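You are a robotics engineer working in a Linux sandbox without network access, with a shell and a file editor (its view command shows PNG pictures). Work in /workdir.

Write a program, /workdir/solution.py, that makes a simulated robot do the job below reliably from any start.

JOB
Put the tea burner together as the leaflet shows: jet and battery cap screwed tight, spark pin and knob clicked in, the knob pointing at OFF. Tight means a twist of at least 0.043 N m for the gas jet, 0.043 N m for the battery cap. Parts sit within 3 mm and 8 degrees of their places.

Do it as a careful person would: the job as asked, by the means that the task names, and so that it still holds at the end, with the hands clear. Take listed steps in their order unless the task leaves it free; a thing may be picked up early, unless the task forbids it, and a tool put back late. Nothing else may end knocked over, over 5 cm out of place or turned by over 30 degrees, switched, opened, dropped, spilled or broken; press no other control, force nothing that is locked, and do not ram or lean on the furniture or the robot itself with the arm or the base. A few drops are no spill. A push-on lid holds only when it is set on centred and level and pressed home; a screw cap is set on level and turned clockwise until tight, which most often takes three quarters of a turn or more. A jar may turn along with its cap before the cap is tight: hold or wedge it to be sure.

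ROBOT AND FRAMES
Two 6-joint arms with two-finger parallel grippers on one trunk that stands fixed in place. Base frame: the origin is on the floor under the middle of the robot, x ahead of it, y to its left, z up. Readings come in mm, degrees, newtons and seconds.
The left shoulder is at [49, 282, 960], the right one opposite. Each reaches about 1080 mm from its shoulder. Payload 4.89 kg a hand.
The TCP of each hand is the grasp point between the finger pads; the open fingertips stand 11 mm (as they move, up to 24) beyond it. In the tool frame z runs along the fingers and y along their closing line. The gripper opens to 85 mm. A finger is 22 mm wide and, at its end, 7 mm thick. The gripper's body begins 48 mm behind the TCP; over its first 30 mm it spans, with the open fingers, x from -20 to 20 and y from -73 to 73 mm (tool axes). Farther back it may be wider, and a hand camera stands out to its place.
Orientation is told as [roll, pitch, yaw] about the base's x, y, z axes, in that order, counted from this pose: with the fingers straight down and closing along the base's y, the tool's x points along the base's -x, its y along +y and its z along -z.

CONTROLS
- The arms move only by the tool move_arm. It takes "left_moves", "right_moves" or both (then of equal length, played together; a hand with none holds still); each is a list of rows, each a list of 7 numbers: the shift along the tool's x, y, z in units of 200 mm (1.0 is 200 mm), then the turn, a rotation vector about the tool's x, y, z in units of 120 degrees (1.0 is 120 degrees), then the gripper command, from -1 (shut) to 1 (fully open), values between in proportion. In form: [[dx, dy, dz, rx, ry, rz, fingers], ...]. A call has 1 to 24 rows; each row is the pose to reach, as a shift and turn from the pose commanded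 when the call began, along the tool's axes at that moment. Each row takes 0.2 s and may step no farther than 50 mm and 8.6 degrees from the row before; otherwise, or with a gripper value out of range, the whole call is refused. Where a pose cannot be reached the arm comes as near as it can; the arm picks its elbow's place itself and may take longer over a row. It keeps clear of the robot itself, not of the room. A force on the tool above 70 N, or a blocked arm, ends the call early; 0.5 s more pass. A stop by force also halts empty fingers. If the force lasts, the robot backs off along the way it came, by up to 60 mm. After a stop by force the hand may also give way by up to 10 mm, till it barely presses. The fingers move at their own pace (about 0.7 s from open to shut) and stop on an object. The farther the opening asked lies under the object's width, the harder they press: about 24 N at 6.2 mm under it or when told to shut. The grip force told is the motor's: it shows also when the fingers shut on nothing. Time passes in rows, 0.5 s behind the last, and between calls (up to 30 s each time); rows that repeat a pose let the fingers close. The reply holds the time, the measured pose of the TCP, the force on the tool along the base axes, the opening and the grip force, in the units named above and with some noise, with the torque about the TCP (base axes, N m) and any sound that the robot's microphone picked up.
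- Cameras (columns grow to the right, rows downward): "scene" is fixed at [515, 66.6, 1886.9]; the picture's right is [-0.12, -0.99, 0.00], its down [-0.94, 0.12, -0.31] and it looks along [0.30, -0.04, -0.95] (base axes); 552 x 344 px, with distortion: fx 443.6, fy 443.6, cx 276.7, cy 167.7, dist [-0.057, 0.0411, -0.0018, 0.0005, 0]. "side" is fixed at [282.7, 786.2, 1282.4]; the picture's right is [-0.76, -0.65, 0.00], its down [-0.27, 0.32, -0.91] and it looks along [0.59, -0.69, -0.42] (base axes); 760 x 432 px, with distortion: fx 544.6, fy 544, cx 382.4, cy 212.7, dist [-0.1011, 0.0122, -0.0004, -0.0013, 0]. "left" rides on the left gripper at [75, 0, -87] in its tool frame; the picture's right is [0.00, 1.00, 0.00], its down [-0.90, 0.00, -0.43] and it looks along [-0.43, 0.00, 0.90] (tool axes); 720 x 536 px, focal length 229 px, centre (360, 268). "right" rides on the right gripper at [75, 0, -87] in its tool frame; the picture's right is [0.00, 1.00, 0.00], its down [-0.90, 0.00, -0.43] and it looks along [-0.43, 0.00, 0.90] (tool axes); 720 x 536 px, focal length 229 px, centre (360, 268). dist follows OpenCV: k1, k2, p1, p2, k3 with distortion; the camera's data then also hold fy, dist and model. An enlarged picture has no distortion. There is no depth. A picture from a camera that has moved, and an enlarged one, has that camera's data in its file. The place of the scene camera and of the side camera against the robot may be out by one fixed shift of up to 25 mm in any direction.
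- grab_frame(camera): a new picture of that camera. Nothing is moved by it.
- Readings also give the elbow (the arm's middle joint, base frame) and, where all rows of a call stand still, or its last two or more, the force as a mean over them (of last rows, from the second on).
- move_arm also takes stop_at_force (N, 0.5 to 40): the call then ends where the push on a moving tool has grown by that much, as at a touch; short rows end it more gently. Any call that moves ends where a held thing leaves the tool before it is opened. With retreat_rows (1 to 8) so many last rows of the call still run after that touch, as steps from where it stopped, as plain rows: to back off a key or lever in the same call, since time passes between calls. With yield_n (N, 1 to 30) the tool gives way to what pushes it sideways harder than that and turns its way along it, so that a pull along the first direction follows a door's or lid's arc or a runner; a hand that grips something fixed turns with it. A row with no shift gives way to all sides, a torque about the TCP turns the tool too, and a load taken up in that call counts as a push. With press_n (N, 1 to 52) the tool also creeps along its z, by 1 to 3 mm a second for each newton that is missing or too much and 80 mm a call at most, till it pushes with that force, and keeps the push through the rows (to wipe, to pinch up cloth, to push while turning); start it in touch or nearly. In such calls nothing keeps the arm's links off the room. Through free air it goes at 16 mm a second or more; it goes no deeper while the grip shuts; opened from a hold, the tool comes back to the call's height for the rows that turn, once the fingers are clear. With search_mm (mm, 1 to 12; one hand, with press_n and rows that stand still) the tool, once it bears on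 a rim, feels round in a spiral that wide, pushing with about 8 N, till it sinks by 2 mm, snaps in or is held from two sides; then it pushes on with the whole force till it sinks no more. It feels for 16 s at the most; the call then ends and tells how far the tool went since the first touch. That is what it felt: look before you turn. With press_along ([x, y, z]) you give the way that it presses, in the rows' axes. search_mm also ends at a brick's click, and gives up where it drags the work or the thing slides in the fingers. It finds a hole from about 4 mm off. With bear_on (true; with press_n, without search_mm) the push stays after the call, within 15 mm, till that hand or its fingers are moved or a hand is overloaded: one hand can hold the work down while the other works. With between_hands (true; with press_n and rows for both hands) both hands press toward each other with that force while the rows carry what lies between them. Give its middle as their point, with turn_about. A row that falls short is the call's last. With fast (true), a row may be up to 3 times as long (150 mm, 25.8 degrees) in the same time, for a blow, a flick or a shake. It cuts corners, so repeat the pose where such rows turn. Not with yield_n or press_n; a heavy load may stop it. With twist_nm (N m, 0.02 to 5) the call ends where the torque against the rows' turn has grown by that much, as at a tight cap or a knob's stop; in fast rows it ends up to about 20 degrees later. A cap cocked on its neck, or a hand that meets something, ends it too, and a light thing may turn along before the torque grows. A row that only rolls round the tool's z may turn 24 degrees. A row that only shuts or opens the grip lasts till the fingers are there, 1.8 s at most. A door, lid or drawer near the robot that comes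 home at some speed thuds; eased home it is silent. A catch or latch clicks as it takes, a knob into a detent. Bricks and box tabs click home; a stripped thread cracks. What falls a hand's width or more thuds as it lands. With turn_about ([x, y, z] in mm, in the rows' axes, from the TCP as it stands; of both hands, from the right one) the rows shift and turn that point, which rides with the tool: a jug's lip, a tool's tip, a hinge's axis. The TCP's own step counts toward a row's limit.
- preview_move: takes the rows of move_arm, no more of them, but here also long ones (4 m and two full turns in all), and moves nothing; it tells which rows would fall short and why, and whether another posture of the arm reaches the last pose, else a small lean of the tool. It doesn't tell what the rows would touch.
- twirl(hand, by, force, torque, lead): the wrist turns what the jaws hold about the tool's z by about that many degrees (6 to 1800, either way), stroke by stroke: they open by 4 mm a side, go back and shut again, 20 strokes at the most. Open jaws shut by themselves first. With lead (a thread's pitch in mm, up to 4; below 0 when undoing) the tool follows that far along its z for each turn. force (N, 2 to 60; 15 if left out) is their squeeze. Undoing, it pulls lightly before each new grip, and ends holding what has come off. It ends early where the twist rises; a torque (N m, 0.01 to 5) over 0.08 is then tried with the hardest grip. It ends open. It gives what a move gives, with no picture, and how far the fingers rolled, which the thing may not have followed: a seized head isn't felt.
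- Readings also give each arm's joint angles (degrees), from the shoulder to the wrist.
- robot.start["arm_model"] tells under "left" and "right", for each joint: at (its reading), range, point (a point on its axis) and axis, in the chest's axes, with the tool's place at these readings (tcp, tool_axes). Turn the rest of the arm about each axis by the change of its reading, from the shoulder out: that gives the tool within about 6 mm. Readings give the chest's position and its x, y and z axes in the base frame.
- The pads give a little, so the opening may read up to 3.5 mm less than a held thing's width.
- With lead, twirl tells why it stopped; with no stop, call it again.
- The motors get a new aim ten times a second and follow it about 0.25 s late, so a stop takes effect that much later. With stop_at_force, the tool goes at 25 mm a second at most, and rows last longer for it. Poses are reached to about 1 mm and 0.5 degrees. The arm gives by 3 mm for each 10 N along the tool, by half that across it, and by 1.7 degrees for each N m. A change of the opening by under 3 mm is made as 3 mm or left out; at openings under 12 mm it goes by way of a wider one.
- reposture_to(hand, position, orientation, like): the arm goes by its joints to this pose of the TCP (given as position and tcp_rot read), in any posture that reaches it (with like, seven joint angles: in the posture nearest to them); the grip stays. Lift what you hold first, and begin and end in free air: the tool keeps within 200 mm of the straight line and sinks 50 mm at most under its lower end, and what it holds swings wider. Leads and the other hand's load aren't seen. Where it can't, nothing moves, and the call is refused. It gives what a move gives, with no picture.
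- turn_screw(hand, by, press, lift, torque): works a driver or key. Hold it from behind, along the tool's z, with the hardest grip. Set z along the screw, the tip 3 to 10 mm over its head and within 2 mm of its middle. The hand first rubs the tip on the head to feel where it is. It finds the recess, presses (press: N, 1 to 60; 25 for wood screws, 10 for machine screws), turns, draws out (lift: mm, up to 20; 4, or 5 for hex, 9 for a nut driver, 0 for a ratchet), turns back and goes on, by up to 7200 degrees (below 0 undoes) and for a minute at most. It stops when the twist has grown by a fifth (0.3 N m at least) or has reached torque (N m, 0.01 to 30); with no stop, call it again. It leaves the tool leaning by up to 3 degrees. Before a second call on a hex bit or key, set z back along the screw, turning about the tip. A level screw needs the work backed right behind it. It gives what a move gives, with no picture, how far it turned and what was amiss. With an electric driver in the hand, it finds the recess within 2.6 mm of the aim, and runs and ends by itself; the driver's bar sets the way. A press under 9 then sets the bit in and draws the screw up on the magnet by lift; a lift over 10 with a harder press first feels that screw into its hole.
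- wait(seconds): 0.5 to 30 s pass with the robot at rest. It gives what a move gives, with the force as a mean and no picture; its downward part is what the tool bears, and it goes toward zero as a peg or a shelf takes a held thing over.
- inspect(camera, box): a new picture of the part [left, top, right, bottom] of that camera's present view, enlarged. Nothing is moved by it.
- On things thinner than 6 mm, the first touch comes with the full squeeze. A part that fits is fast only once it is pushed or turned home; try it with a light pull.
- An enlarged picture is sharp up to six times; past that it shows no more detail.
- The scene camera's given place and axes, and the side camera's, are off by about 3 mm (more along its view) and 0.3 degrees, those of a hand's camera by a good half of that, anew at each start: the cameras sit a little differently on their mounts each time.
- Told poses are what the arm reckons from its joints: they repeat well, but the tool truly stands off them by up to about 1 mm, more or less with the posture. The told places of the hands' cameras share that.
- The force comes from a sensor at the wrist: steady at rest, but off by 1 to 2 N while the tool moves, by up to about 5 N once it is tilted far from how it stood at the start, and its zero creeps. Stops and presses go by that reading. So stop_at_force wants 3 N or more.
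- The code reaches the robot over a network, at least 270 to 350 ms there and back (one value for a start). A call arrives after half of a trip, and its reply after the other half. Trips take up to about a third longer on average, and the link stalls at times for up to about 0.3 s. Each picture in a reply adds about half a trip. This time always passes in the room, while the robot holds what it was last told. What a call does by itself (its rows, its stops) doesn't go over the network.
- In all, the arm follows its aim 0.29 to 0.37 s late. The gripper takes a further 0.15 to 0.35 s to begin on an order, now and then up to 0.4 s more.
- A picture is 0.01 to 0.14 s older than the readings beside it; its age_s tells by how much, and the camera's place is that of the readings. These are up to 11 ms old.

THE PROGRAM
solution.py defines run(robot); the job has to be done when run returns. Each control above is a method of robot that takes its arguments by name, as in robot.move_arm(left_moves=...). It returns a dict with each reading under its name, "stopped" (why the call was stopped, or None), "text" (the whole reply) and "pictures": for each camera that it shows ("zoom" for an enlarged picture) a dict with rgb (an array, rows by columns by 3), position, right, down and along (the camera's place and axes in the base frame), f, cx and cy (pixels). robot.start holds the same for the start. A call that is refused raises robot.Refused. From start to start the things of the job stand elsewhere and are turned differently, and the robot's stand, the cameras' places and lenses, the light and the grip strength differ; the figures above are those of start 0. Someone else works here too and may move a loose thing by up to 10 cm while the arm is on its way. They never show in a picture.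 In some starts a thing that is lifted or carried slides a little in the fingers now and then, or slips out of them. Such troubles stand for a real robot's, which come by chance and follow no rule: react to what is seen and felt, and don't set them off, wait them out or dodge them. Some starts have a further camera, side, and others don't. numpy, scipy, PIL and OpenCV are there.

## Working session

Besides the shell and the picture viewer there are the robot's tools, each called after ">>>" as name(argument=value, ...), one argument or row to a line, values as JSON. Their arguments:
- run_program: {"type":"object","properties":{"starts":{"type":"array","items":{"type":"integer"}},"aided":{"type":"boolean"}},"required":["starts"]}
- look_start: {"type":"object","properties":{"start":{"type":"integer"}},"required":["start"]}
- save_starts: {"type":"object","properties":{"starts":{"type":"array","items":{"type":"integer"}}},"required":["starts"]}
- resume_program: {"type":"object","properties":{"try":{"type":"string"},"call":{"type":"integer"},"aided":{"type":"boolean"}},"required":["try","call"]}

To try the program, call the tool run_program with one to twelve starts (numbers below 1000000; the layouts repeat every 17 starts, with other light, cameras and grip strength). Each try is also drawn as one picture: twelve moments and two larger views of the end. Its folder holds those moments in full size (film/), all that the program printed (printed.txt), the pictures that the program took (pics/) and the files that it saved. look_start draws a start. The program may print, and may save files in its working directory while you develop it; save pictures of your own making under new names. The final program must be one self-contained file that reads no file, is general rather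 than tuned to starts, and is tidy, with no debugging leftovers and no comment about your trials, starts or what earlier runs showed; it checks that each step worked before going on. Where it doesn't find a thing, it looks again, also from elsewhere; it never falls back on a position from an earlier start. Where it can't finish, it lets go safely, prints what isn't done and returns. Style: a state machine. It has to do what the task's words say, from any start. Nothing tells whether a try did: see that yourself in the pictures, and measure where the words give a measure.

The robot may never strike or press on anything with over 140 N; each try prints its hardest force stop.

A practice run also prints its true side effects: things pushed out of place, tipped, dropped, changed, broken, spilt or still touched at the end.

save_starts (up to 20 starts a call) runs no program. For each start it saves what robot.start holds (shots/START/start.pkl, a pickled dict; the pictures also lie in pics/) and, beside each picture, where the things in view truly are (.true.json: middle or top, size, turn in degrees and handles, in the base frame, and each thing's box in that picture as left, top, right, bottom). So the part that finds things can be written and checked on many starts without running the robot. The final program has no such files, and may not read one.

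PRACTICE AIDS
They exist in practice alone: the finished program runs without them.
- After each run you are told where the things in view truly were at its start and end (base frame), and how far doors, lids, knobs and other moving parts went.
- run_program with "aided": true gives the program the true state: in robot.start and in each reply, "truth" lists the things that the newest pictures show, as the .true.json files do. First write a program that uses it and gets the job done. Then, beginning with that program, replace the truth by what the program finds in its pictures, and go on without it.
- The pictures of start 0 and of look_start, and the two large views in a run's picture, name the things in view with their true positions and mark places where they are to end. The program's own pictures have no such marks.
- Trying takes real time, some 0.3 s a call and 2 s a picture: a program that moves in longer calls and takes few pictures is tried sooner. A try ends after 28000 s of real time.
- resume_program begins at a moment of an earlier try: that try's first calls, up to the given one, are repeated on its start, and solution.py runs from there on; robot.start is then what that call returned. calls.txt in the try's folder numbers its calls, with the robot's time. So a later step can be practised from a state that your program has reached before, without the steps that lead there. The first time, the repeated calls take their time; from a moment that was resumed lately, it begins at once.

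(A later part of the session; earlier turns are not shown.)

```bash
cd /workdir/dev && cat p8_job.py
```

```text
# ---------------------------------------------------------------- the job

USUAL_TABLE = 740.0
LOOKOUTS = ((780, 250), (780, 130), (780, 390), (700, 250))
SEEN, GLIMPSED = 0.4, 0.25
TWIST = 0.1
NUDGE = 36.0
PATIENCE = 12


class Job:
    """The state machine. Each state does one thing, checks it, and returns the next state."""

    def __init__(self, robot):
        self.readings = Readings(robot)
        self.hands = [Hand(self.readings, name) for name in ('left', 'right')]
        self.table, self.table_felt = USUAL_TABLE, False
        self.poses, self.spots, self.clutter = {}, NO_POINTS[:, :2], NO_POINTS
        self.todo, self.done = list(PARTS), []
        self.setbacks, self.misses, self.block_shift = [], 0, np.zeros(3)
        self.move = self.held = None

    # What is known

    @property
    def part(self):
        return self.move.part

    @property
    def hand(self):
        return self.move.hand

    def clouds(self, *without):
        return [moved(pose, SHAPES[name].points) for name, pose in self.poses.items() if name not in without]

    def relief(self, *without):
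        return Relief(self.table, self.clouds(*without) + [self.clutter])

    def neighbours(self, name, reach):
        """The loose things within reach of a thing, the nearest first."""
        room = Relief(self.table, [moved(self.poses[name], SHAPES[name].points)]).room
        gaps = {other: room(moved(pose, SHAPES[other].points[::7])).min()
                for other, pose in self.poses.items() if other not in (name, 'body', *self.done)}
        return sorted((other for other in gaps if gaps[other] < reach), key=gaps.get)

    def update(self, name, pose):
        """Notes a thing's pose; the fitted parts go along with the body."""
        for fitted in self.done if name == 'body' else ():
            self.poses[fitted] = pose @ inv(self.poses['body']) @ self.poses[fitted]
        self.poses[name] = pose

    def seat(self, part):
        """Where a part belongs, going by where its mate is."""
        seat = self.poses['body'] @ part.seat
        if part.mate != 'body':
            seat[:2, 3] = self.poses[part.mate][:2, 3]
        return seat

    def rests(self, part, near):
        """Poses on the bare table in which a part can be put down, each with its cost."""
        rest = part.rests[-1] if tilt_of(near) > 45 else np.eye(4)
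        room = self.relief(part.name).room(self.spots) - breadth(part.shape.at(rest)) / 2
        costs = np.linalg.norm(self.spots - near[:2, 3], axis=1) / 250 + np.maximum(70 - room, 0) / 25
        costs[room < 15] = np.inf
        for _ in range(6):
            if np.isfinite(costs).any():
                spot, cost = self.spots[costs.argmin()], costs.min()
                costs[np.linalg.norm(self.spots - spot, axis=1) < 90] = np.inf
                for yaw in ROUND if tilt_of(rest) > 45 else range(0, 360 // len(part.symmetry), 15):
                    yield shift(*spot, self.table) @ turn(z=yaw) @ rest, cost

    def holding(self):
        return self.held is not None and abs(self.hand.opening - self.move.grip.width) < min(5, self.move.grip.width / 2)

    def height(self):
        """How far the held part is over its target."""
        return (self.hand.pose @ self.held - self.move.target)[2, 3]

    def load(self, hand):
        """Points of what a hand carries, in the tool's frame."""
        if self.held is None or hand is not self.hand:
            return NO_POINTS
        points = self.part.shape.points
        return moved(self.held, points[::len(points) // 600 + 1])

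    def park(self, *working):
        """Takes the idle hands well out of the way."""
        for hand in sorted(self.hands, key=lambda hand: -hand.side * hand.pose[1, 3]):
            spot = shift(420, hand.side * 600, self.table + 260) @ turn(z=hand.side * 30) @ FINGERS_DOWN
            if hand not in working and norm((hand.pose - spot)[:3, 3]) > 30:
                hand.travel(spot, self.relief(), opening=WIDE_OPEN)

    def adopt(self, moves):
        """Takes up the first of these moves that the arm can make."""
        for move in moves:
            hand, relief = move.hand, self.relief(move.part.name)
            self.park(hand)
            source, target = move.source @ move.grip.tool, move.target @ move.grip.tool
            fetch = hand.route(hand.pose, source, relief, fast=True) if self.held is None else [hand.pose]
            if hand.can_follow(fetch + hand.route(fetch[-1], target, relief, fast=True)):
                self.move = move
                debug.planned(move) #DBG
                return True
        return False

    def setback(self, trouble, remedy):
        """The state that deals with a trouble, unless this step has had too many."""
        self.setbacks.append(trouble)
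        debug.say('SETBACK', self.todo[0], trouble, '->', remedy.__name__) #DBG
        return remedy if len(self.setbacks) <= PATIENCE else self.give_up

    # Finding things

    def survey(self):
        """Looks over the whole table with both hands' cameras; after a miss, from elsewhere."""
        x, y = LOOKOUTS[self.misses % len(LOOKOUTS)]
        for hand in sorted(self.hands, key=lambda hand: hand.side * hand.pose[1, 3]):
            lookout = shift(x, hand.side * y, self.table + 425) @ turn(y=-10) @ FINGERS_DOWN
            hand.travel(lookout, self.relief(), self.load(hand), None if len(self.load(hand)) else WIDE_OPEN)
        if not self.holding():
            self.held = None
        views = []
        for hand in self.hands:
            middle = hand.pose[1, 3]
            views.append(hand.look(lattice(585, 1210, middle - 330, middle + 330, self.table, self.table, 700), 0))
            views[-1].fingers = np.vstack([views[-1].fingers, moved(hand.pose, self.load(hand))])
        survey = Survey(views, self.table, self.poses)
        survey.find(['body'])
        if 'body' in survey.poses:
            self.update('body', survey.poses['body'])
            for name in self.done:
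                survey.accept(name, self.poses[name])
            survey.find(name for name in ('block', *self.todo) if self.held is None or name != self.part.name)
            self.poses = survey.poses
            self.spots, self.clutter = survey.ground()
        debug.surveyed(views, survey) #DBG
        if 'body' not in survey.poses or (self.held is None and self.todo[0] not in self.poses):
            self.misses += 1
            return self.setback('it was not found' if survey.poses else 'the body was not found', self.survey)
        if not self.table_felt:
            return self.feel_table
        return self.choose if self.held is None else self.aim

    def feel_table(self):
        """Learns the table's height by a light touch on a bare spot."""
        self.table_felt = True
        if len(self.spots) == 0:
            return self.choose
        hand, relief = self.hands[1], self.relief()
        worth = np.minimum(relief.room(self.spots), 70) - np.linalg.norm(self.spots - hand.pose[:2, 3], axis=1) / 10
        touch = shift(*self.spots[worth.argmax()], self.table + tip_reach(SHUT)) @ FINGERS_DOWN
        self.park(hand)
        hand.travel(raised(touch, 40), relief, opening=SHUT)
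        touched = hand.play(paced([hand.pose, raised(touch, 6)], 4) + paced([raised(touch, 6), raised(touch, -25)], 1.5), stop_at_force=4)
        error = (hand.pose - touch)[2, 3] if touched else 0.0
        debug.say('TABLE', touched, error) #DBG
        hand.rise(40)
        self.table += error
        self.poses = {name: raised(pose, error) for name, pose in self.poses.items()}
        return self.survey if abs(error) > 4 else self.choose

    # Taking a part

    def choose(self):
        """Picks the hand and the grip for the next part."""
        if not self.todo:
            return self.finish
        part = PARTS[self.todo[0]]
        if part.name not in self.poses:
            return self.survey
        pose = self.poses[part.name]
        moves = plan_moves(self.hands, part, pose, self.seat(part), self.relief(part.name), list(self.rests(part, pose)))
        return self.approach if self.adopt(moves) else self.make_room

    def make_room(self):
        """Plans to set a neighbour a little aside that keeps the fingers from the next part."""
        part, moves = PARTS[self.todo[0]], []
        pose = self.poses[part.name]
        away = Relief(self.table, [moved(pose, part.shape.points)]).room
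        for name in self.neighbours(part.name, 45):
            other, relief = PARTS.get(name, BLOCK), self.relief(name)
            picks = cheapest(ways_to_take(self.hands, other, self.poses[name], relief), 6)
            in_the_way = any(ways_to_take(self.hands, part, pose, self.relief(part.name, name)))
            for step in np.vstack([circle(NUDGE, 0, 9), circle(NUDGE * 0.6, 0, 9)]):
                rest = shift(*step - self.block_shift * (other is BLOCK)) @ self.poses[name]
                points = moved(rest, other.shape.points[::7])
                room, inland = relief.room(points).min(), np.linalg.norm(self.spots - rest[:2, 3], axis=1).min(initial=99) < 30
                if room > 4 and inland and norm((rest - self.poses[name])[:3, 3]) > 10:
                    cost = 20 * (not in_the_way) - min(away(points).min(), 40) / 4 - min(room, 12) / 3
                    moves += [to_rest(pick, rest, relief, cost) for pick in picks]
        self.misses += 1
        return self.setback('no grip on it is free', self.approach if self.adopt(cheapest(moves, 12)) else self.survey)

    def approach(self):
        """Hovers over the part and takes a close look at it and its neighbours."""
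        part, hand, move = self.part, self.hand, self.move
        relief, tool = self.relief(), move.source @ move.grip.tool
        lift = max(relief.overlap(tool, gripper_points(round(move.grip.opening), 4), ROOMY) + 15, 30)
        if hand.travel(hand.within_reach(raised(tool, lift)), relief, opening=move.grip.opening):
            return self.setback('the hand did not get to it', self.survey)
        view = hand.look(moved(move.source, part.shape.points[::20]), 22)
        pose, score = settle(view, part.name, self.poses[part.name], 9, self.clouds(part.name))
        debug.fitted(view, 'seen', part.name, pose, score, self.poses[part.name]) #DBG
        if score < SEEN:
            del self.poses[part.name]
            return self.setback('it was not where it had been', self.survey)
        self.poses[part.name] = pose
        for name in self.neighbours(part.name, 25):
            near, score = settle(view, name, self.poses[name], 6, self.clouds(name), trust_turn=True)
            debug.fitted(view, 'neighbour', name, near, score, self.poses[name]) #DBG
            if score > SEEN:
                self.poses[name] = near
        planned = move.source
        move.source = min((pose @ turn(z=a) for a in part.symmetry), key=lambda p: norm(turn_of(inv(planned) @ p)))
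        change = rows_between(tool, move.source @ move.grip.tool, 1.5, 3)
        free = np.isfinite(strain(hand, move.source[None] @ move.grip.tool, move.grip, self.relief(part.name))[0])
        if change > 8 or (change > 1 and not free):
            return self.setback('it lay otherwise than it had seemed', self.choose)
        return self.pick

    def pick(self):
        hand, move = self.hand, self.move
        tool = move.source @ move.grip.tool
        above = raised(tool, min((hand.pose - tool)[2, 3], 25))
        hand.go(above, tool, stop_at_force=8)
        if norm((hand.pose - tool)[:3, 3]) > 2.5:
            hand.rise(40)
            return self.setback('something was in the way of the fingers', self.survey)
        hand.set_fingers(SHUT)
        self.held = shift(*(inv(hand.pose) @ tool)[:3, 3] * [1, 0, 1]) @ inv(move.grip.tool)
        if not self.holding():
            return self.setback('the fingers did not close on it', self.let_go)
        del self.poses[self.part.name]
        return self.carry

    # Putting it in its place

    def as_held(self):
        """The present move, with the grip as it has turned out."""
        return replace(self.move, cost=0.0, grip=replace(self.move.grip, tool=inv(self.held)))

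    def aim(self):
        """Chooses anew where to take the held part: to its seat if the present grip allows, else to the table."""
        moves = [to_seat(self.as_held(), self.seat(self.part), self.relief())] if self.part.name == self.todo[0] else []
        return self.carry if self.adopt(cheapest(moves, 1)) else self.put_down

    def put_down(self):
        """Finds a place on the table for the held part."""
        move, relief = self.as_held(), self.relief()
        moves = [to_rest(move, rest, relief, cost) for rest, cost in self.rests(self.part, move.source)]
        if self.part is BLOCK or not self.adopt(cheapest(moves, 12)):
            self.move = replace(move, target=move.source, final=False)
        return self.carry

    def carry(self):
        hand, move = self.hand, self.move
        height = self.part.entry + 12 if move.final else 15
        short = hand.travel(hand.within_reach(raised(move.target, height) @ inv(self.held), 2), self.relief(), self.load(hand))
        if not self.holding():
            return self.setback('it slipped out of the fingers', self.let_go)
        if short:
            return self.setback('the hand did not get there with it', self.put_down)
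        return self.sight if move.final else self.lower

    def sight(self):
        """Measures the held part and its mate in one picture."""
        part, hand, move = self.part, self.hand, self.move
        expected = hand.pose @ self.held
        outline = part.shape.points[::20]
        view = hand.look(np.vstack([moved(expected, outline), moved(move.target, outline), moved(move.target, circle(30, 0, 10))]))
        pinch = moved(hand.pose, [0, 0, tip_reach(move.grip.width) - 5])
        taken = move.source @ move.grip.tool
        level = expected @ inv(move.source) @ turn(z=heading(taken[:3, 1]) - 90)
        close = view.toward(expected)
        pose, score = fit_shape(close, part.shape, expected, motions_of(level, x=1.5, b=3, z=0.5, y=0.4, a=2, c=2), 2, pinch)
        debug.fitted(view, 'held', part.name, pose, score, expected) #DBG
        slid, better = fit_shape(close, part.shape, expected, motions_of(hand.pose, x=9, z=9, b=16, y=0.5, a=3, c=3), 3, pinch)
        debug.say('   loose', slid, better, (slid - pose)[:3, 3]) #DBG
        if better > score + 0.1:
            pose, score = slid, better
            debug.fitted(view, 'slid', part.name, pose, score, expected) #DBG
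        if score < GLIMPSED:
            return self.setback('it could not be made out in the fingers', self.put_down)
        self.held = inv(hand.pose) @ pose
        before, mate = self.seat(part), self.poses[part.mate]
        behind = view.toward(move.target, self.clouds(part.mate) + [moved(pose, part.shape.points)])
        turning = {} if part.mate != 'body' and len(PARTS[part.mate].symmetry) == len(ROUND) else {'c': 0.6}
        mate, score = fit_shape(behind, SHAPES[part.mate], mate, motions_of(x=6, y=6, **turning, z=0.3), 2, move.target[:3, 3])
        debug.fitted(behind, 'mate', part.mate, mate, score, self.poses[part.mate]) #DBG
        if score < GLIMPSED:
            return self.setback(f'the {part.mate} was not where it had been', self.survey)
        mate[2, 3] = self.poses[part.mate][2, 3]
        self.update(part.mate, mate)
        move.target = self.seat(part) @ inv(before) @ move.target
        return self.lower

    def lower(self):
        """Lowers the part till it touches, and feels for the way in if that is too early."""
        part, hand, move = self.part, self.hand, self.move
        tool = move.target @ inv(self.held)
        entry, proud = (part.entry, part.proud) if move.final else (2, 0)
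        over, near = raised(tool, entry + 5), raised(tool, min(entry, 8) + 1)
        self.readings.heard = ''
        hand.go(over)
        touched = hand.play(paced([over, near], 3) + paced([near, raised(tool, -9)], 1.6), stop_at_force=5)
        debug.say('LOWERED', touched, 'height', self.height(), 'off', (hand.pose @ self.held - move.target)[:2, 3]) #DBG
        if not self.holding():
            return self.setback('it slipped out of the fingers', self.let_go)
        if not move.final:
            return self.release
        if self.height() > proud + 1.8:
            hand.feel_round()
            debug.say('SEARCHED height', self.height(), 'off', (hand.pose @ self.held - move.target)[:2, 3]) #DBG
        if self.height() > proud + 1.8:
            return self.setback('it did not go down to its seat', self.carry)
        return self.screw if part.pitch else self.click if part.proud else self.release

    def click(self):
        """Pushes the part straight down, harder each time, till it snaps in or bears a light pull."""
        hand = self.hand
        for force in (20, 32):
            hand.push(-self.height() - 0.8 * force - 4, force)
            debug.say('PRESSED height', self.height(), self.readings.heard) #DBG
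            if 'snap' in self.readings.heard:
                return self.release
            if self.height() > 3:
                break
        before = self.height()
        if before < 1.5 and hand.push(7, 5) and self.height() < before + 1:
            return self.release
        return self.setback('it did not click in', self.carry)

    def screw(self):
        """Turns the part clockwise, stroke by stroke, till the twist rises twice in a row."""
        part, hand, move = self.part, self.hand, self.move
        proud, turned, angle, stopped = min(self.height(), part.proud), 0.0, 0.0, False
        home = move.target @ inv(self.held)

        def tool(at, done):
            return raised(turned_about(home, move.target[:3, 3], turn(z=at)), max(proud - 0.7 - part.pitch * done / 360, 0))

        angles = np.arange(-360, 361, 5)
        barred = angles[~np.isfinite(strain(hand, np.array([tool(a, 0) for a in angles]), move.grip, self.relief()))]
        least, most = barred[barred < -10].max(initial=-320) + 5, barred[barred > 10].min(initial=320) - 5
        step = 360 / len(part.symmetry)
        debug.say('SWEEP', least, most) #DBG
        while turned < 360 * (part.proud / part.pitch + 2) and most - least >= step:
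            if angle - least < (20 if stopped else 5):
                back = angle + (most - angle) // step * step
                hand.set_fingers(move.grip.opening)
                hand.play([tool(a, turned) for a in (*np.arange(angle, back, 15)[1:], back, back)], fast=True)
                hand.set_fingers(SHUT)
                angle = back
                if abs(hand.opening - move.grip.width) > 3:
                    return self.setback('it came off its thread', self.let_go)
            confirming, goal = stopped, max(least, angle - 20) if stopped else least
            path = np.linspace(angle, goal, math.ceil((angle - goal) / (2 if confirming else 7.5)) + 1)[1:]
            stopped = hand.play([tool(a, turned + angle - a) for a in path], twist_nm=TWIST)
            reached = least - 15 + (heading(hand.pose[:3, 1]) - heading(home[:3, 1]) - least + 15) % 360
            turned, angle = turned + angle - reached, reached
            debug.say('STROKE', stopped, 'angle', angle, 'turned', turned, 'height', self.height()) #DBG
            if stopped and confirming:
                move.target = move.target @ turn(z=angle)
                debug.say('TIGHT', part.name, turned, self.height()) #DBG
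                debug.screwed(self, tool, angle, turned) #DBG
                return self.release
        return self.setback('it did not come tight', self.let_go)

    def release(self):
        hand, move = self.hand, self.move
        self.poses[self.part.name], self.held = move.target, None
        self.block_shift += (move.target - move.source)[:3, 3] * (self.part is BLOCK)
        hand.set_fingers(move.grip.opening)
        hand.rise(45)
        return self.check if move.final else self.setback('it had to be gripped anew', self.choose)

    def check(self):
        """Looks whether the part sits in its place."""
        part, hand, move = self.part, self.hand, self.move
        view = hand.look(moved(move.target, part.shape.points[::20]), 15).toward(move.target, self.clouds(part.name))
        turning = {} if len(part.symmetry) == len(ROUND) else {'c': 30 if part.pitch else 8}
        pose, score = fit_shape(view, part.shape, move.target, motions_of(x=4, y=4, **turning, z=2, a=3, b=3), 2 + len(turning))
        debug.fitted(view, 'check', part.name, pose, score, move.target) #DBG
        self.done.append(self.todo.pop(0))
        self.setbacks = []
        return self.choose

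    # Troubles, and the end

    def let_go(self):
        """Opens a hand that has lost its part, and backs off to look again."""
        self.held = None
        self.hand.set_fingers(self.move.grip.opening)
        self.hand.rise(45)
        return self.survey

    def give_up(self):
        print(f'Stopped at the {self.todo[0]}: {self.setbacks[-1]}. Not done: {", ".join(self.todo)}.')
        if self.holding():
            self.put_down()
            self.carry()
            self.lower()
            self.release()
        return self.finish

    def finish(self):
        self.park()
        debug.verdict(self) #DBG
        if not self.todo:
            print('The tea burner is put together.')


def run(robot):
    job = Job(robot)
    state = job.survey
    while state:
        debug.entered(job, state) #DBG
        state = state()
```

```bash
cd /workdir/dev && cat dbg.py resume.py lg.py ed.py mont.py t11.py t12.py
```

```text
import pickle, time, types, os
class Debug:
    lenient=False
    def __init__(s): s.n=0; s.t=0; s.k=0; s.views=[]; s.truth={}; s.quiet=False; s.sb=[]
    def fmt(s,a):
        if isinstance(a,np.ndarray) and a.shape==(4,4): return '[%.1f %.1f %.1f | yaw %.1f tilt %.1f]'%(*a[:3,3],heading(a[:3,0] if tilt_of(a)<80 or tilt_of(a)>100 else a[:3,2]),tilt_of(a))
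        if isinstance(a,np.ndarray): return str(np.round(a,1).tolist())
        if isinstance(a,(float,np.floating)): return '%.2f'%a
        return str(a)
    def say(s,*a):
        if a[0]=='SETBACK' and 'anew' not in a[2] and 'otherwise' not in a[2]: s.sb.append('%d %s: %s'%(s.n,a[1],a[2]))
        line='%3d %5.1f '%(s.n,s.t)+' '.join(map(s.fmt,a))
        if os.environ.get('SAY'): print(line)
        else:
            with open('log.txt','a') as f: f.write(line+'\n')
    def called(s,control,args,reply):
        s.n+=1; s.t=reply.get('time',s.t)
        for t in reply.get('truth') or []: s.truth[t['name']]=t
        if control in('inspect','grab_frame'): return
        if control=='preview_move': return s.say('    preview',reply['text'][:600].replace('\n',' | '))
        h='left' if 'left_moves' in args or args.get('hand')=='left' else 'right'
        opts={k:(np.round(v,2).tolist() if isinstance(v,list) else v) for k,v in args.items() if 'moves' not in k and k!='hand'}
        extra=[l for l in reply['text'].split('\n') if l and not l.startswith(('left_','right_','chest','time','truth')) and 'joints allow a turn' not in l]
        s.say('    >',h[0],len(args.get(h+'_moves',[])),opts or '',reply[h+'_position'],reply[h+'_tcp_rot'],'F',reply[h+'_wrist_force'],'T',reply[h+'_torque'],'w',reply[h+'_grip_width'],reply[h+'_gripper_force'],' | '.join(extra)[:420])
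    def looked(s,hand,view):
        view.tag=s.n
        c=np.eye(4); c[:3,:3]=view.axes.T; c[:3,3]=view.eye
        s.views.append(dict(n=s.n,hand=hand.name,camera=c,tool=hand.pose,opening=hand.opening,fits=[],picture=dict(rgb=cv2.imencode('.png',view.rgb)[1],f=view.focal,cx=view.centre[0]+.5,cy=view.centre[1]+.5),truth=dict(s.truth)))
        s.im=np.clip(view.rgb[::-1,::-1,::-1]*1.25,0,255).astype(np.uint8).copy(); s.line=0
    def draw(s,im,view,name,p,col=(0,255,0)):
        v=view if np.ndim(view.screen) else view.toward(p)
        for u in [view.width-1,view.height-1]-view.project(v.visible_edges(SHAPES[name],p)[:,0])[0]:
            cv2.circle(im,(int(u[0]*16),int(u[1]*16)),10,col,-1,cv2.LINE_AA,4)
    def fitted(s,view,label,name,p,score,before):
        s.say(label.upper(),name,p,score,'moved',(p-before)[:3,3],'turn',turn_of(p@inv(before)))
        s.views[-1]['fits'].append((label,name,p,score,before)); pickle.dump(s.views[-1],open('view_%03d.pkl'%s.n,'wb'))
        s.draw(s.im,view,name,p,{'mate':(255,255,0),'slid':(0,0,255),'neighbour':(255,255,0)}.get(label,(0,255,0))); s.line+=1
        cv2.putText(s.im,'%d %s %s %.2f'%(s.n,label,name,score),(5,26*s.line),0,0.8,(0,255,255),2); cv2.imwrite('fit_%03d.jpg'%s.n,s.im)
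    def surveyed(s,views,survey):
        ims=[]
        for v,r in zip(views,s.views[-len(views):]):
            im=v.rgb[::-1,::-1,::-1].copy(); pickle.dump(r,open('view_%03d.pkl'%r['n'],'wb'))
            for n,p in survey.poses.items():
                if n!='body' or True: s.draw(im,v,n,p)
            ims.append(im)
        cv2.imwrite('survey_%03d.jpg'%s.n,np.hstack(ims))
        s.say('SURVEY',*[x for n,p in survey.poses.items() for x in (n,p[:2,3].round())])
    def planned(s,m):
        d=lambda p:'%s spare %d roll %d'%(s.fmt(p),*m.hand.posture(p)[:2])
        s.say('PLAN',m.part.name,round(m.cost,1),m.hand.name,'final' if m.final else 'VIA','w',m.grip.width,m.grip.opening,'pick',d(m.source@m.grip.tool),'place',d(m.target@m.grip.tool))
    def screwed(s,*a): pass
    def verdict(s,job):
        if 'truth' not in job.readings.robot.start: return
        s.truth={}; job.readings.call('grab_frame',camera='scene'); T=s.truth; b=T['tea burner body']
        B=shift(*b['centre'][:2],740)@turn(z=b['yaw']+90)@shift(21.7); bad=[]
        for n,p in PARTS.items():
            t=T.get({'trivet':'tea pan trivet'}.get(n,n))
            if t is None: bad.append(n+'?'); continue
            e=moved(inv(B@p.seat),[*t['centre'][:2],t['foot_top_z'][0]]); y=wrap(t['yaw']-b['yaw'],360/len(p.symmetry)) if len(p.symmetry)<5 else 0
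            if norm(e[:2])>2.6 or abs(e[2])>1.3 or t['tilt']>3 or abs(y)>3: bad.append('%s %s yaw %d tilt %d'%(n,e.round(1),y,t['tilt']))
        print('VERDICT',bad or 'ok','setbacks',s.sb)
    def entered(s,job,state):
        s.say('== '+state.__name__)
        d={k:v for k,v in job.__dict__.items() if k not in('readings','hands','move')}
        m=job.move
        ck=dict(job=d,state=state.__name__,n=s.n,t=s.t,latest={k:v for k,v in job.readings.latest.items() if k not in('pictures','truth')},
            hands=[dict({k:v for k,v in h.__dict__.items() if k not in('readings','lens')},lens=(h.lens.width,h.lens.height,h.lens.focal)) for h in job.hands],
            move=m and dict(m.__dict__,hand=job.hands.index(m.hand),grip=m.grip.__dict__,part=m.part.name))
        if s.n!=getattr(s,'saved',-1): pickle.dump(ck,open('ck_%03d.pkl'%s.n,'wb'))
        s.saved=s.n
    def restore(s,robot,ck):
        job=Job.__new__(Job); job.__dict__.update(ck['job']); s.n,s.t=ck['n'],ck['t']
        job.readings=Readings(robot); job.readings.latest={**ck['latest'],**robot.start}; job.hands=[]
        for d in ck['hands']:
            h=Hand.__new__(Hand); h.__dict__.update(d); h.readings=job.readings; h.lens=types.SimpleNamespace(**dict(zip(('width','height','focal'),d['lens']))); job.hands.append(h)
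        m=ck['move']; job.move=m and Move(**dict(m,hand=job.hands[m['hand']],grip=Grip(**m['grip']),part=PARTS.get(m['part'],BLOCK)))
        return job,getattr(job,ck['state'])
debug=Debug()

def run(robot):
    job,state=debug.restore(robot,CK)
    while state:
        debug.entered(job,state); state=state()
"""lg.py RUN [from] [to] [-v]: compact log"""
import sys,re,glob
a=[x for x in sys.argv[1:] if not x.startswith('-')]; v='-v' in sys.argv; q='-q' in sys.argv
d=glob.glob('/workdir/runs/%s'%a[0])[0]; lo=int(a[1]) if len(a)>1 else 0; hi=int(a[2]) if len(a)>2 else 9999
for l in open(d+'/log.txt'):
    m=re.match(r' *(\d+) +([\d.]+) (.*)',l)
    if not m or not lo<=int(m[1])<=hi: continue
    t=m[3]
    if t.startswith('==') or t.startswith('   cost') or t.startswith('   loose'): continue
    if t.startswith('    >'):
        if not v and not (('press_n' in t or 'sound' in t or 'heard' in t) and not q): continue
    elif t.startswith('    ') and not v: continue
    if q and not t.startswith(('SETBACK','PLAN','CHECK','SLID','PRESSED','PULLED','SEARCHED','TIGHT')): continue
    t=t.replace('the force on the tool changed by as much as was asked; the commanded pose now lies on the row','touch').replace('the torque grew by the amount asked; the commanded pose is now the measured one','twist').replace(', ',' ').replace("'",'').replace(' | yaw',' y').replace(' tilt',' t').replace('the right tool went since the first touch','went').replace('the left tool went since the first touch','went')
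    t=re.sub(r'press_along: \[.*?\]','',t); t=re.sub(r'\((left|right) hand\)','',t)
    print(m[1],t[:int(330)].strip())
def edit(f,*pairs):
    s=open('/workdir/dev/'+f).read()
    for a,b in pairs:
        assert s.count(a)==1,(f,a,s.count(a))
        s=s.replace(a,b)
    open('/workdir/dev/'+f,'w').write(s)
import sys,glob,cv2,numpy as np
def mont(files,out,cols=3,w=None,rot=False,label=True):
    ims=[]
    for f in files:
        im=cv2.imread(f) if isinstance(f,str) else f
        if rot: im=im[::-1,::-1].copy()
        if w: im=cv2.resize(im,(w,int(im.shape[0]*w/im.shape[1])),interpolation=cv2.INTER_AREA if w<im.shape[1] else cv2.INTER_CUBIC)
        if label and isinstance(f,str): cv2.putText(im,f.split('/')[-1][:-4],(3,14),0,0.5,(0,255,255),1)
        ims.append(im)
    H=max(i.shape[0] for i in ims);W=max(i.shape[1] for i in ims)
    rows=(len(ims)+cols-1)//cols
    M=np.zeros((rows*H,cols*W,3),np.uint8)
    for k,i in enumerate(ims): M[k//cols*H:k//cols*H+i.shape[0],k%cols*W:k%cols*W+i.shape[1]]=i
    cv2.imwrite(out,M)
if __name__=='__main__':
    out,cols,w,rot=sys.argv[1:5]
    mont(sys.argv[5:],out,int(cols),int(w),int(rot))
import os; os.environ['SAY']='1'
from s4 import *
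sys.path.insert(0,'/workdir'); from summ import truth
class R: pass
def job_of(k):
    r=R(); r.start=pickle.load(open('/workdir/shots/%d/start.pkl'%k,'rb'))
    job=Job(r); job.poses=poses_of(truth(k))
    g=np.array([(x,y) for x in range(660,1100,20) for y in range(-560,561,20)],float); job.spots=g
    return job
if __name__=='__main__':
    debug.say=lambda *a:None
    job=job_of(int(sys.argv[1]))
    for n in ('gas jet','drip ring'):
        job.poses[n]=job.seat(); job.done.append(job.todo.pop(0))
    part=job.part; rel=job.relief(part.name)
    for hand in job.hands:
        for g in part.grips:
            a=best_turn(hand,g,job.poses[part.name],part.symmetry,rel); b=best_seat(hand,g,part,job.seat(),rel)
            print(hand.name,g.width,g.opening,debug.fmt(g.tool),'%.1f %.1f'%(a[0],b[0]))
from t11 import *
debug.say=lambda *a:None
FLIP={4,5,6,11,14}
def offline(k,flip):
    job=job_of(k); job.park=lambda *a:None
    for h in job.hands: h.can_follow=lambda p:True
    t=truth(k)['spark pin']
    if t['tilt']>45: job.poses['spark pin']=shift(*t['centre'][:2],740)@turn(z=t['yaw']+(flip if k%17 in FLIP else 0))@PIN_LYING
    return job
if __name__=='__main__':
  for k in map(int,sys.argv[1:]):
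   for flip in (90,-90) if k in FLIP else (0,):
    job=offline(k,flip); print('layout',k,flip)
    while job.todo:
        n=job.todo[0]
        for _ in range(5):
            t=time.time(); job.setbacks=[]; s=job.choose()
            if s==job.make_room: s=s()
            m=job.move if s==job.approach else None
            dd=lambda p:'%2d/%3d/%4d'%(180-tilt_of(p),*m.hand.posture(p)[:2])
            if not m or not m.final or n in('spark pin',) or max(180-tilt_of(p@m.grip.tool) for p in (m.source,m.target))>26:
              print('  %-12s'%n,*(m.part.name[:5],round(m.cost),m.hand.name[0],'F' if m.final else 'via',m.grip.width,m.grip.opening,dd(m.source@m.grip.tool),dd(m.target@m.grip.tool)) if m else ['NONE'],'%.0fs'%(time.time()-t))
            if not m: job.poses[n]=job.seat(PARTS[n]); break
            job.poses[m.part.name]=m.target; job.block_shift+=(m.target-m.source)[:3,3]*(m.part is BLOCK)
            if m.final: break
        job.done.append(job.todo.pop(0))
        if len(job.done)==3 and flip<0: break
```

```bash
cd /workdir/dev && ls ../runs | tail -12; python lg.py 017_start22 0 200 | cut -c1-260 | head -90
```

```text
013_start2
014_start2
015_start13
016_start16
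017_start17
017_start18
017_start19
017_start20
017_start21
017_start22
017_start23
017_start24
0 calibrated left [73.6 0.2 -85.5] 0.88
0 calibrated right [77.1 -1.4 -86.4] 0.81
4 SURVEY body [909.0 -100.0] pan support [1101.0 150.0] drip ring [979.0 -435.0] flame ring [943.0 -288.0] burner cap [833.0 -366.0] knob collar [722.0 -482.0] gas knob [945.0 89.0] battery cap [900.0 154.0] gas jet [702.0 -249.0] trivet [850.0 278.0] block [7
7 TABLE True -1.02
9 PLAN gas jet 7.10 right final w 14.20 30.20 pick [699.7 -248.7 766.5 y 167.5 t 174.0] spare 289 roll 16 place [909.4 -102.2 849.5 y -89.9 t 174.0] spare 18 roll -79
11 SEEN gas jet [702.1 -249.7 739.0 y 12.8 t 0.0] 0.88 moved [0.1 -0.5 0.0] turn [0.0 0.0 -4.7]
15 HELD gas jet [908.3 -99.1 840.6 y 0.4 t 0.2] 0.99 moved [-0.1 -0.4 0.4] turn [-0.3 -0.0 0.0]
15 MATE body [909.6 -100.7 738.9 y -0.1 t 0.0] 0.81 moved [0.1 -0.8 -0.1] turn [0.0 0.0 -0.2]
17 LOWERED True height 3.35 off [0.6 0.2]
17 SWEEP -150 10
18 STROKE False angle -149.99 turned 149.99 height 3.06
22 STROKE False angle -150.09 turned 270.09 height 1.65
26 STROKE False angle -149.79 turned 389.79 height 2.45
30 STROKE False angle -150.16 turned 510.16 height 0.25
34 STROKE False angle -149.97 turned 629.97 height 1.45
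38 STROKE False angle -149.91 turned 749.91 height 0.76
42 STROKE False angle -150.00 turned 870.00 height -0.35
46 STROKE False angle -149.77 turned 989.77 height 0.65
50 STROKE True angle -121.39 turned 1081.39 height -1.56
51 STROKE True angle -121.79 turned 1081.79 height -1.56
51 TIGHT gas jet 1081.79 -1.56
54 CHECK gas jet [908.7 -100.7 822.6 y -119.9 t 1.3] 0.92 moved [-0.8 0.0 0.6] turn [1.0 0.8 2.0]
55 PLAN drip ring 1.20 right final w 4.80 20.80 pick [966.0 -501.1 771.8 y 169.4 t 169.2] spare 43 roll -5 place [842.7 -98.4 841.8 y 89.0 t 169.2] spare 97 roll 105
57 SEEN drip ring [979.0 -436.7 739.0 y 79.9 t 0.0] 0.79 moved [-0.4 -1.2 0.0] turn [0.0 0.0 -0.5]
61 HELD drip ring [910.8 -101.2 827.9 y -1.5 t 1.7] 0.71 moved [-0.9 -1.4 -2.2] turn [-0.0 1.7 -1.3]
61 MATE body [909.0 -101.0 739.7 y 0.3 t 0.0] 0.70 moved [-0.6 -0.2 0.7] turn [0.0 0.0 0.4]
63 LOWERED True height -0.11 off [-0.3 -0.3]
66 CHECK drip ring [908.6 -101.3 808.4 y -0.5 t 0.3] 0.71 moved [-0.4 -0.3 -0.6] turn [-0.3 -0.1 -0.8]
68 PLAN block -12.90 left VIA w 50 66 pick [751.0 95.9 772.8 y -160.9 t 180.0] spare 163 roll -34 place [738.2 129.5 772.8 y -160.9 t 180.0] spare 188 roll -31
68 SETBACK spark pin no grip on it is free -> approach
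70 SEEN block [750.6 95.6 739.0 y 19.0 t 0.0] 0.73 moved [-0.3 -0.3 0.0] turn [0.0 0.0 -0.1]
70 NEIGHBOUR spark pin [761.0 69.4 744.0 y -10.7 t 90.0] 0.88 moved [0.9 -0.3 0.0] turn [0.0 -0.0 -0.1]
75 LOWERED True height -0.00 off [0.9 0.0]
77 SETBACK spark pin it had to be gripped anew -> choose
78 PLAN spark pin 22.30 left VIA w 10 26 pick [783.1 65.3 764.7 y 169.3 t 180.0] spare 121 roll -5 place [742.1 382.1 764.7 y -135.0 t 180.0] spare 245 roll -36
80 SEEN spark pin [760.5 68.5 744.0 y -10.9 t 90.0] 0.88 moved [-0.5 -0.9 0.0] turn [0.0 -0.0 -0.2]
82 SETBACK spark pin something was in the way of the fingers -> survey
86 SURVEY body [908.0 -100.0] gas jet [908.0 -100.0] drip ring [908.0 -100.0] pan support [1101.0 151.0] block [738.0 131.0] burner cup [815.0 -498.0] flame ring [944.0 -289.0] burner cap [833.0 -368.0] knob collar [723.0 -484.0] gas knob [944.0 89.0] battery 
88 PLAN spark pin 23.60 right VIA w 10 18 pick [782.9 64.5 764.7 y 169.1 t 180.0] spare 55 roll 35 place [741.5 -302.6 764.7 y 120.0 t 180.0] spare 236 roll 58
90 SEEN spark pin [761.2 68.2 744.0 y -10.8 t 90.0] 0.85 moved [0.4 -0.6 0.0] turn [-0.0 0.0 0.1]
92 SETBACK spark pin something was in the way of the fingers -> survey
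96 SURVEY body [910.0 -99.0] gas jet [910.0 -99.0] drip ring [910.0 -99.0] pan support [1102.0 150.0] block [739.0 130.0] burner cup [815.0 -497.0] flame ring [944.0 -288.0] burner cap [834.0 -366.0] knob collar [723.0 -482.0] gas knob [945.0 88.0] battery cap
98 PLAN spark pin 22.50 left VIA w 10 18 pick [784.2 66.1 764.7 y 169.2 t 180.0] spare 120 roll -5 place [742.9 380.8 764.7 y -165.0 t 180.0] spare 244 roll -6
100 SEEN spark pin [760.9 69.1 744.0 y -10.8 t 90.0] 0.89 moved [-1.2 -1.2 0.0] turn [0.0 0.0 -0.1]
102 SETBACK spark pin something was in the way of the fingers -> survey
106 SURVEY body [909.0 -99.0] gas jet [909.0 -99.0] drip ring [909.0 -99.0] pan support [1101.0 150.0] block [738.0 130.0] burner cup [814.0 -497.0] flame ring [944.0 -287.0] burner cap [833.0 -366.0] knob collar [723.0 -482.0] gas knob [944.0 88.0] battery ca
108 PLAN spark pin 23.60 right VIA w 10 18 pick [782.9 66.2 764.7 y 169.4 t 180.0] spare 54 roll 35 place [741.5 -302.6 764.7 y 120.0 t 180.0] spare 236 roll 58
110 SEEN spark pin [761.6 68.3 744.0 y -10.8 t 90.0] 0.85 moved [0.8 -2.1 0.0] turn [0.0 -0.0 -0.2]
112 SETBACK spark pin something was in the way of the fingers -> survey
116 SURVEY body [910.0 -99.0] gas jet [910.0 -99.0] drip ring [910.0 -99.0] pan support [1102.0 150.0] block [738.0 130.0] burner cup [815.0 -497.0] flame ring [944.0 -288.0] burner cap [834.0 -366.0] knob collar [723.0 -482.0] gas knob [945.0 88.0] battery ca
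118 PLAN spark pin 23.60 right VIA w 10 18 pick [783.0 65.4 764.7 y 169.0 t 180.0] spare 55 roll 36 place [741.5 -302.6 764.7 y 120.0 t 180.0] spare 236 roll 58
120 SEEN spark pin [762.2 67.6 744.0 y -10.9 t 90.0] 0.85 moved [1.2 -2.1 0.0] turn [0.0 0.0 0.1]
122 SETBACK spark pin something was in the way of the fingers -> survey
126 SURVEY body [910.0 -99.0] gas jet [910.0 -99.0] drip ring [910.0 -99.0] pan support [1100.0 150.0] block [738.0 130.0] burner cup [814.0 -497.0] flame ring [944.0 -288.0] burner cap [833.0 -366.0] knob collar [723.0 -482.0] gas knob [944.0 88.0] battery ca
128 PLAN spark pin 23.60 right VIA w 10 18 pick [782.3 66.0 764.7 y 169.4 t 180.0] spare 55 roll 35 place [741.5 -302.6 764.7 y 120.0 t 180.0] spare 236 roll 58
130 SEEN spark pin [761.6 68.0 744.0 y -10.7 t 90.0] 0.85 moved [1.4 -2.2 0.0] turn [0.0 -0.0 -0.1]
132 SETBACK spark pin something was in the way of the fingers -> survey
136 SURVEY body [910.0 -100.0] gas jet [910.0 -100.0] drip ring [910.0 -100.0] pan support [1099.0 150.0] block [737.0 130.0] burner cup [814.0 -497.0] flame ring [944.0 -288.0] burner cap [833.0 -367.0] knob collar [723.0 -482.0] gas knob [943.0 89.0] battery
138 PLAN spark pin 23.00 left VIA w 10 18 pick [784.0 65.6 764.7 y 169.7 t 180.0] spare 120 roll -6 place [742.1 382.1 764.7 y -135.0 t 180.0] spare 245 roll -36
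140 SEEN spark pin [760.9 69.1 744.0 y -10.8 t 90.0] 0.88 moved [-0.9 -0.5 0.0] turn [0.0 0.0 -0.4]
142 SETBACK spark pin something was in the way of the fingers -> survey
146 SURVEY body [909.0 -99.0] gas jet [909.0 -99.0] drip ring [909.0 -99.0] pan support [1102.0 150.0] block [738.0 130.0] burner cup [815.0 -497.0] flame ring [944.0 -287.0] burner cap [834.0 -366.0] knob collar [723.0 -482.0] gas knob [945.0 88.0] battery ca
148 PLAN spark pin 23.60 right VIA w 10 18 pick [783.1 66.1 764.7 y 169.3 t 180.0] spare 54 roll 35 place [741.5 -302.6 764.7 y 120.0 t 180.0] spare 236 roll 58
150 SEEN spark pin [761.4 68.2 744.0 y -10.7 t 90.0] 0.85 moved [0.4 -2.1 0.0] turn [-0.0 0.0 -0.1]
152 SETBACK spark pin something was in the way of the fingers -> survey
156 SURVEY body [909.0 -100.0] gas jet [909.0 -100.0] drip ring [909.0 -100.0] pan support [1104.0 150.0] block [739.0 130.0] burner cup [814.0 -497.0] flame ring [944.0 -288.0] burner cap [833.0 -367.0] knob collar [723.0 -483.0] gas knob [944.0 87.0] battery
158 PLAN spark pin 23.60 right VIA w 10 18 pick [783.8 65.8 764.7 y 169.2 t 180.0] spare 54 roll 35 place [741.5 -302.6 764.7 y 120.0 t 180.0] spare 236 roll 58
160 SEEN spark pin [761.2 68.1 744.0 y -10.8 t 90.0] 0.85 moved [-0.5 -1.9 0.0] turn [0.0 0.0 0.0]
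162 SETBACK spark pin something was in the way of the fingers -> survey
166 SURVEY body [911.0 -100.0] gas jet [911.0 -100.0] drip ring [911.0 -100.0] pan support [1101.0 150.0] block [740.0 130.0] burner cup [815.0 -497.0] flame ring [944.0 -288.0] burner cap [834.0 -367.0] knob collar [723.0 -482.0] gas knob [945.0 89.0] battery
168 PLAN spark pin 22.10 right VIA w 10 26 pick [784.4 65.5 764.7 y 169.3 t 180.0] spare 53 roll 35 place [741.5 -302.6 764.7 y 120.0 t 180.0] spare 236 roll 58
170 SEEN spark pin [761.3 68.3 744.0 y -10.8 t 90.0] 0.86 moved [-1.0 -1.3 0.0] turn [-0.0 -0.0 -0.2]
172 SETBACK spark pin something was in the way of the fingers -> survey
176 SURVEY body [909.0 -99.0] gas jet [909.0 -99.0] drip ring [909.0 -99.0] pan support [1100.0 151.0] block [737.0 131.0] burner cup [814.0 -497.0] flame ring [944.0 -288.0] burner cap [833.0 -366.0] knob collar [723.0 -482.0] gas knob [945.0 88.0] battery ca
178 PLAN spark pin 23.60 right VIA w 10 18 pick [783.0 65.9 764.7 y 169.3 t 180.0] spare 54 roll 35 place [741.5 -302.6 764.7 y 120.0 t 180.0] spare 236 roll 58
180 SEEN spark pin [761.6 68.0 744.0 y -10.8 t 90.0] 0.85 moved [0.7 -2.1 0.0] turn [-0.0 0.0 -0.1]
182 SETBACK spark pin something was in the way of the fingers -> survey
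```

```bash
cd /workdir/dev && python lg.py 017_start20 155 185 -v | cut -c1-300 | head -70
```

```text
155 > r 1  [913.6 57.9 879.0] [0.1 -25.0 15.4] F [0.8 -0.7 -0.8] T [0.17 0.05 0.1] w 69.80 0.10
156 > r 2  [913.8 58.0 923.6] [0.1 -25.0 15.4] F [0.1 -1.8 -1.4] T [0.32 -0.1 0.14] w 69.80 0.00
157 CHECK burner cap [913.6 57.9 848.9 y 14.9 t 0.3] 0.91 moved [0.1 -0.3 -0.3] turn [-0.1 0.2 -0.0]
158 > r 13 {fast: True} [417.7 -597.4 1002.4] [-0.1 0.0 -30.2] F [0.4 -0.8 -1.1] T [0.14 0.07 0.01] w 84.60 0.10
159 preview every row is in reach
159 PLAN pan support 0.50 left final w 45.50 61.50 pick [950.9 395.6 815.4 y -126.5 t 180.0] spare 29 roll -46 place [870.8 100.6 885.9 y -135.1 t 180.0] spare 37 roll -57
160 > l 10 {fast: True} [950.3 395.0 844.3] [0.2 0.2 53.5] F [-0.9 1.3 0.5] T [-0.17 -0.14 0.0] w 62.00 0.10
161 SEEN pan support [997.6 360.2 739.3 y -171.9 t 0.0] 0.54 moved [-1.6 0.4 0.0] turn [0.0 0.0 89.7]
162 > l 1 {stop_at_force: 8} [950.1 396.9 816.3] [0.0 -0.4 53.0] F [-0.4 -0.1 1.6] T [0.02 -0.05 0.01] w 62.00 0.10
163 > l 1  [950.1 396.8 816.5] [0.0 -0.4 53.0] F [0.0 -0.1 1.3] T [0.11 -0.03 -0.02] w 46.80 29.60
164 > l 14  [909.0 240.9 939.0] [-0.3 -0.3 48.7] F [-0.3 -0.4 0.8] T [0.05 -0.03 -0.01] w 0.00 21.90 stopped in row 8 : the held thing left the tool; the commanded pose is now the measured one
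164 SETBACK pan support it slipped out of the fingers -> let_go
165 > l 1  [908.9 241.1 939.2] [-0.3 -0.2 48.7] F [-0.5 0.7 0.5] T [-0.09 -0.08 -0.02] w 61.60 0.10
166 > l 2  [909.0 241.1 983.6] [-0.3 -0.2 48.7] F [-0.3 0.7 0.0] T [-0.09 -0.04 0.01] w 61.60 0.10
167 > l 5 {fast: True} [779.9 129.5 1164.9] [0.1 -9.9 -0.2] F [0.4 -0.7 1.0] T [0.12 0.06 0.03] w 85.00 0.00
168 > r 10 {fast: True} [781.4 -130.0 1164.3] [-0.3 -10.0 0.1] F [-0.1 0.0 0.0] T [0.04 -0.02 0.02] w 84.60 0.10
170 body [0.32 0.28]
170 pan support [0.12]
170 trivet [0.23 0.23]
170 block [0.41 0.41]
170 knob collar [0.69 0.56]
170 gas knob [0.27 0.2 0.16 0.16]
170 battery cap [0.54 0.39 0.21 0.2]
170 battery [0.37 0.12 0.1]
170 pan support [0.12]
170 trivet [0.23 0.23]
170 gas knob [0.27 0.26 0.2 0.16]
170 pan support [0.1]
170 SURVEY body [914.0 58.0] gas jet [914.0 58.0] drip ring [914.0 58.0] spark pin [950.0 58.0] burner cup [914.0 58.0] flame ring [914.0 58.0] burner cap [914.0 58.0] block [759.0 243.0] knob collar [777.0 -461.0] battery cap [844.0 228.0] battery [709.0 171.0] trivet [775.0 397.0] gas knob [944.0 
171 > r 10 {fast: True} [418.7 -599.0 996.7] [0.5 0.1 -30.1] F [0.8 -0.2 -0.5] T [0.05 0.14 0.02] w 84.60 0.10
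172 preview every row is in reach
172 PLAN pan support 0.50 left final w 45.50 61.50 pick [905.8 322.2 815.4 y -110.4 t 180.0] spare 69 roll -67 place [871.4 100.5 885.9 y -135.0 t 180.0] spare 37 roll -57
173 > l 7 {fast: True} [906.9 323.4 846.1] [0.0 -0.1 69.5] F [-0.4 0.1 0.7] T [-0.01 -0.05 -0.01] w 61.20 0.20
174 SEEN pan support [959.7 296.3 739.3 y 114.6 t 0.0] 0.31 moved [-2.5 -4.9 0.0] turn [0.0 0.0 90.1]
174 SETBACK pan support it was not where it had been -> survey
175 > l 7 {fast: True} [778.8 129.3 1163.8] [0.2 -10.1 0.1] F [0.0 -0.3 1.0] T [0.06 0.02 0.02] w 85.00 0.20
176 > r 10 {fast: True} [779.0 -128.6 1163.9] [-0.1 -10.0 -0.1] F [-0.2 -0.7 -0.5] T [0.13 -0.05 0.04] w 84.60 0.00
178 body [0.4 0.3]
178 pan support [0.11]
178 trivet [0.24 0.23]
178 block [0.42 0.4]
178 knob collar [0.7 0.57]
178 gas knob [0.25 0.2 0.16 0.15]
178 battery cap [0.47 0.38 0.2 0.19]
178 battery [0.37 0.12 0.09]
178 pan support [0.11]
178 trivet [0.24 0.23]
178 gas knob [0.26 0.25 0.2 0.16]
178 pan support [0.12]
178 SURVEY body [910.0 58.0] gas jet [910.0 58.0] drip ring [910.0 58.0] spark pin [946.0 58.0] burner cup [910.0 58.0] flame ring [910.0 58.0] burner cap [910.0 58.0] block [759.0 244.0] knob collar [776.0 -460.0] battery cap [847.0 230.0] battery [707.0 171.0] trivet [775.0 398.0] gas knob [946.0 
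179 > r 10 {fast: True} [421.0 -601.6 998.8] [0.1 -0.1 -30.0] F [-0.5 -0.2 0.5] T [0.05 -0.03 0.01] w 84.60 0.10
180 preview every row is in reach
180 PLAN pan support 0.40 left final w 45.50 61.50 pick [939.6 246.3 816.4 y 159.6 t 174.0] spare 50 roll 18 place [866.3 16.8 886.9 y 134.8 t 174.0] spare 33 roll 27
181 > l 7 {fast: True} [940.5 245.3 845.7] [-0.2 -6.0 -20.5] F [-0.6 0.1 1.0] T [0.0 -0.06 0.01] w 61.20 0.10
182 SEEN pan support [959.5 296.5 739.3 y 28.3 t 0.0] 0.31 moved [-3.0 -5.5 0.0] turn [0.0 0.0 3.7]
182 SETBACK pan support it was not where it had been -> survey
183 > l 7 {fast: True} [778.1 129.9 1165.2] [-0.1 -10.1 0.1] F [-0.1 -0.2 1.4] T [0.04 0.02 0.02] w 85.00 0.00
184 > r 10 {fast: True} [778.4 -128.6 1165.5] [0.2 -10.0 0.3] F [0.7 -0.3 -0.8] T [0.05 0.08 0.03] w 84.60 0.00
```

```bash
cd /workdir/dev && python lg.py 017_start22 76 93 -v | cut -c1-300 | grep -v '^86 [a-z]'; python mont.py /tmp/m.jpg 2 700 0 ../runs/017_start22/fit_080.jpg ../runs/017_start22/fit_090.jpg ../runs/017_start20/fit_174.jpg ../runs/017_start20/fit_161.jpg
```

```text
76 > l 1  [739.4 129.9 772.8] [0.1 0.2 19.3] F [0.7 0.3 0.5] T [-0.04 0.08 0.01] w 66.40 0.00
77 > l 2  [739.2 129.9 817.8] [0.1 0.2 19.3] F [0.1 0.2 -0.1] T [-0.02 0.0 0.01] w 66.40 0.10
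77 SETBACK spark pin it had to be gripped anew -> choose
78 preview every row is in reach
78 PLAN spark pin 22.30 left VIA w 10 26 pick [783.1 65.3 764.7 y 169.3 t 180.0] spare 121 roll -5 place [742.1 382.1 764.7 y -135.0 t 180.0] spare 245 roll -36
79 > l 5 {fast: True} [782.3 64.6 811.7] [0.1 0.1 -10.9] F [0.3 -0.7 0.1] T [0.1 0.04 0.02] w 25.90 0.00
80 SEEN spark pin [760.5 68.5 744.0 y -10.9 t 90.0] 0.88 moved [-0.5 -0.9 0.0] turn [0.0 -0.0 -0.2]
81 > l 2 {stop_at_force: 8} [783.2 65.1 776.4] [-0.2 -0.2 -10.9] F [-0.1 0.5 -0.5] T [0.01 -0.06 0.03] w 25.90 0.10 stopped in row 2 : touchs line as far along as the tool got
82 > l 1  [783.5 64.7 816.3] [-0.1 -0.2 -10.9] F [-0.1 0.5 -0.1] T [-0.06 -0.02 0.02] w 25.90 0.10
82 SETBACK spark pin something was in the way of the fingers -> survey
83 > l 8 {fast: True} [778.5 130.1 1164.6] [0.1 -10.1 -0.2] F [-0.4 0.2 -0.1] T [-0.01 -0.06 -0.01] w 85.10 0.10
84 > r 10 {fast: True} [780.2 -130.7 1163.8] [-0.1 -10.0 0.1] F [-0.3 -0.1 -0.2] T [0.01 -0.07 0.01] w 84.80 0.00
86 SURVEY body [908.0 -100.0] gas jet [908.0 -100.0] drip ring [908.0 -100.0] pan support [1101.0 151.0] block [738.0 131.0] burner cup [815.0 -498.0] flame ring [944.0 -289.0] burner cap [833.0 -368.0] knob collar [723.0 -484.0] gas knob [944.0 89.0] battery cap [900.0 154.0] battery [693.0 -7.0] s
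87 > l 10 {fast: True} [417.9 598.1 998.6] [-0.1 -0.1 30.2] F [0.2 0.1 0.2] T [-0.01 0.02 0.03] w 85.10 0.00
88 preview every row is in reach
88 PLAN spark pin 23.60 right VIA w 10 18 pick [782.9 64.5 764.7 y 169.1 t 180.0] spare 55 roll 35 place [741.5 -302.6 764.7 y 120.0 t 180.0] spare 236 roll 58
89 > r 9 {fast: True} [782.8 65.3 812.6] [0.0 0.2 -11.1] F [-0.3 0.0 0.9] T [0.0 -0.06 0.03] w 17.90 0.00
90 SEEN spark pin [761.2 68.2 744.0 y -10.8 t 90.0] 0.85 moved [0.4 -0.6 0.0] turn [-0.0 0.0 0.1]
91 > r 2 {stop_at_force: 8} [783.8 65.2 768.8] [-0.1 -0.3 -10.6] F [-0.1 1.4 0.9] T [-0.06 -0.01 0.02] w 17.60 0.10 stopped in row 2 : touchs line as far along as the tool got
92 > r 1  [783.6 63.1 808.0] [0.1 -0.3 -10.6] F [-0.2 0.3 0.0] T [-0.04 -0.03 0.01] w 17.90 0.10
92 SETBACK spark pin something was in the way of the fingers -> survey
93 > r 9 {fast: True} [780.8 -129.5 1165.0] [-0.1 -9.8 -0.1] F [-0.3 0.4 0.1] T [-0.05 -0.05 0.01] w 85.10 0.10
```

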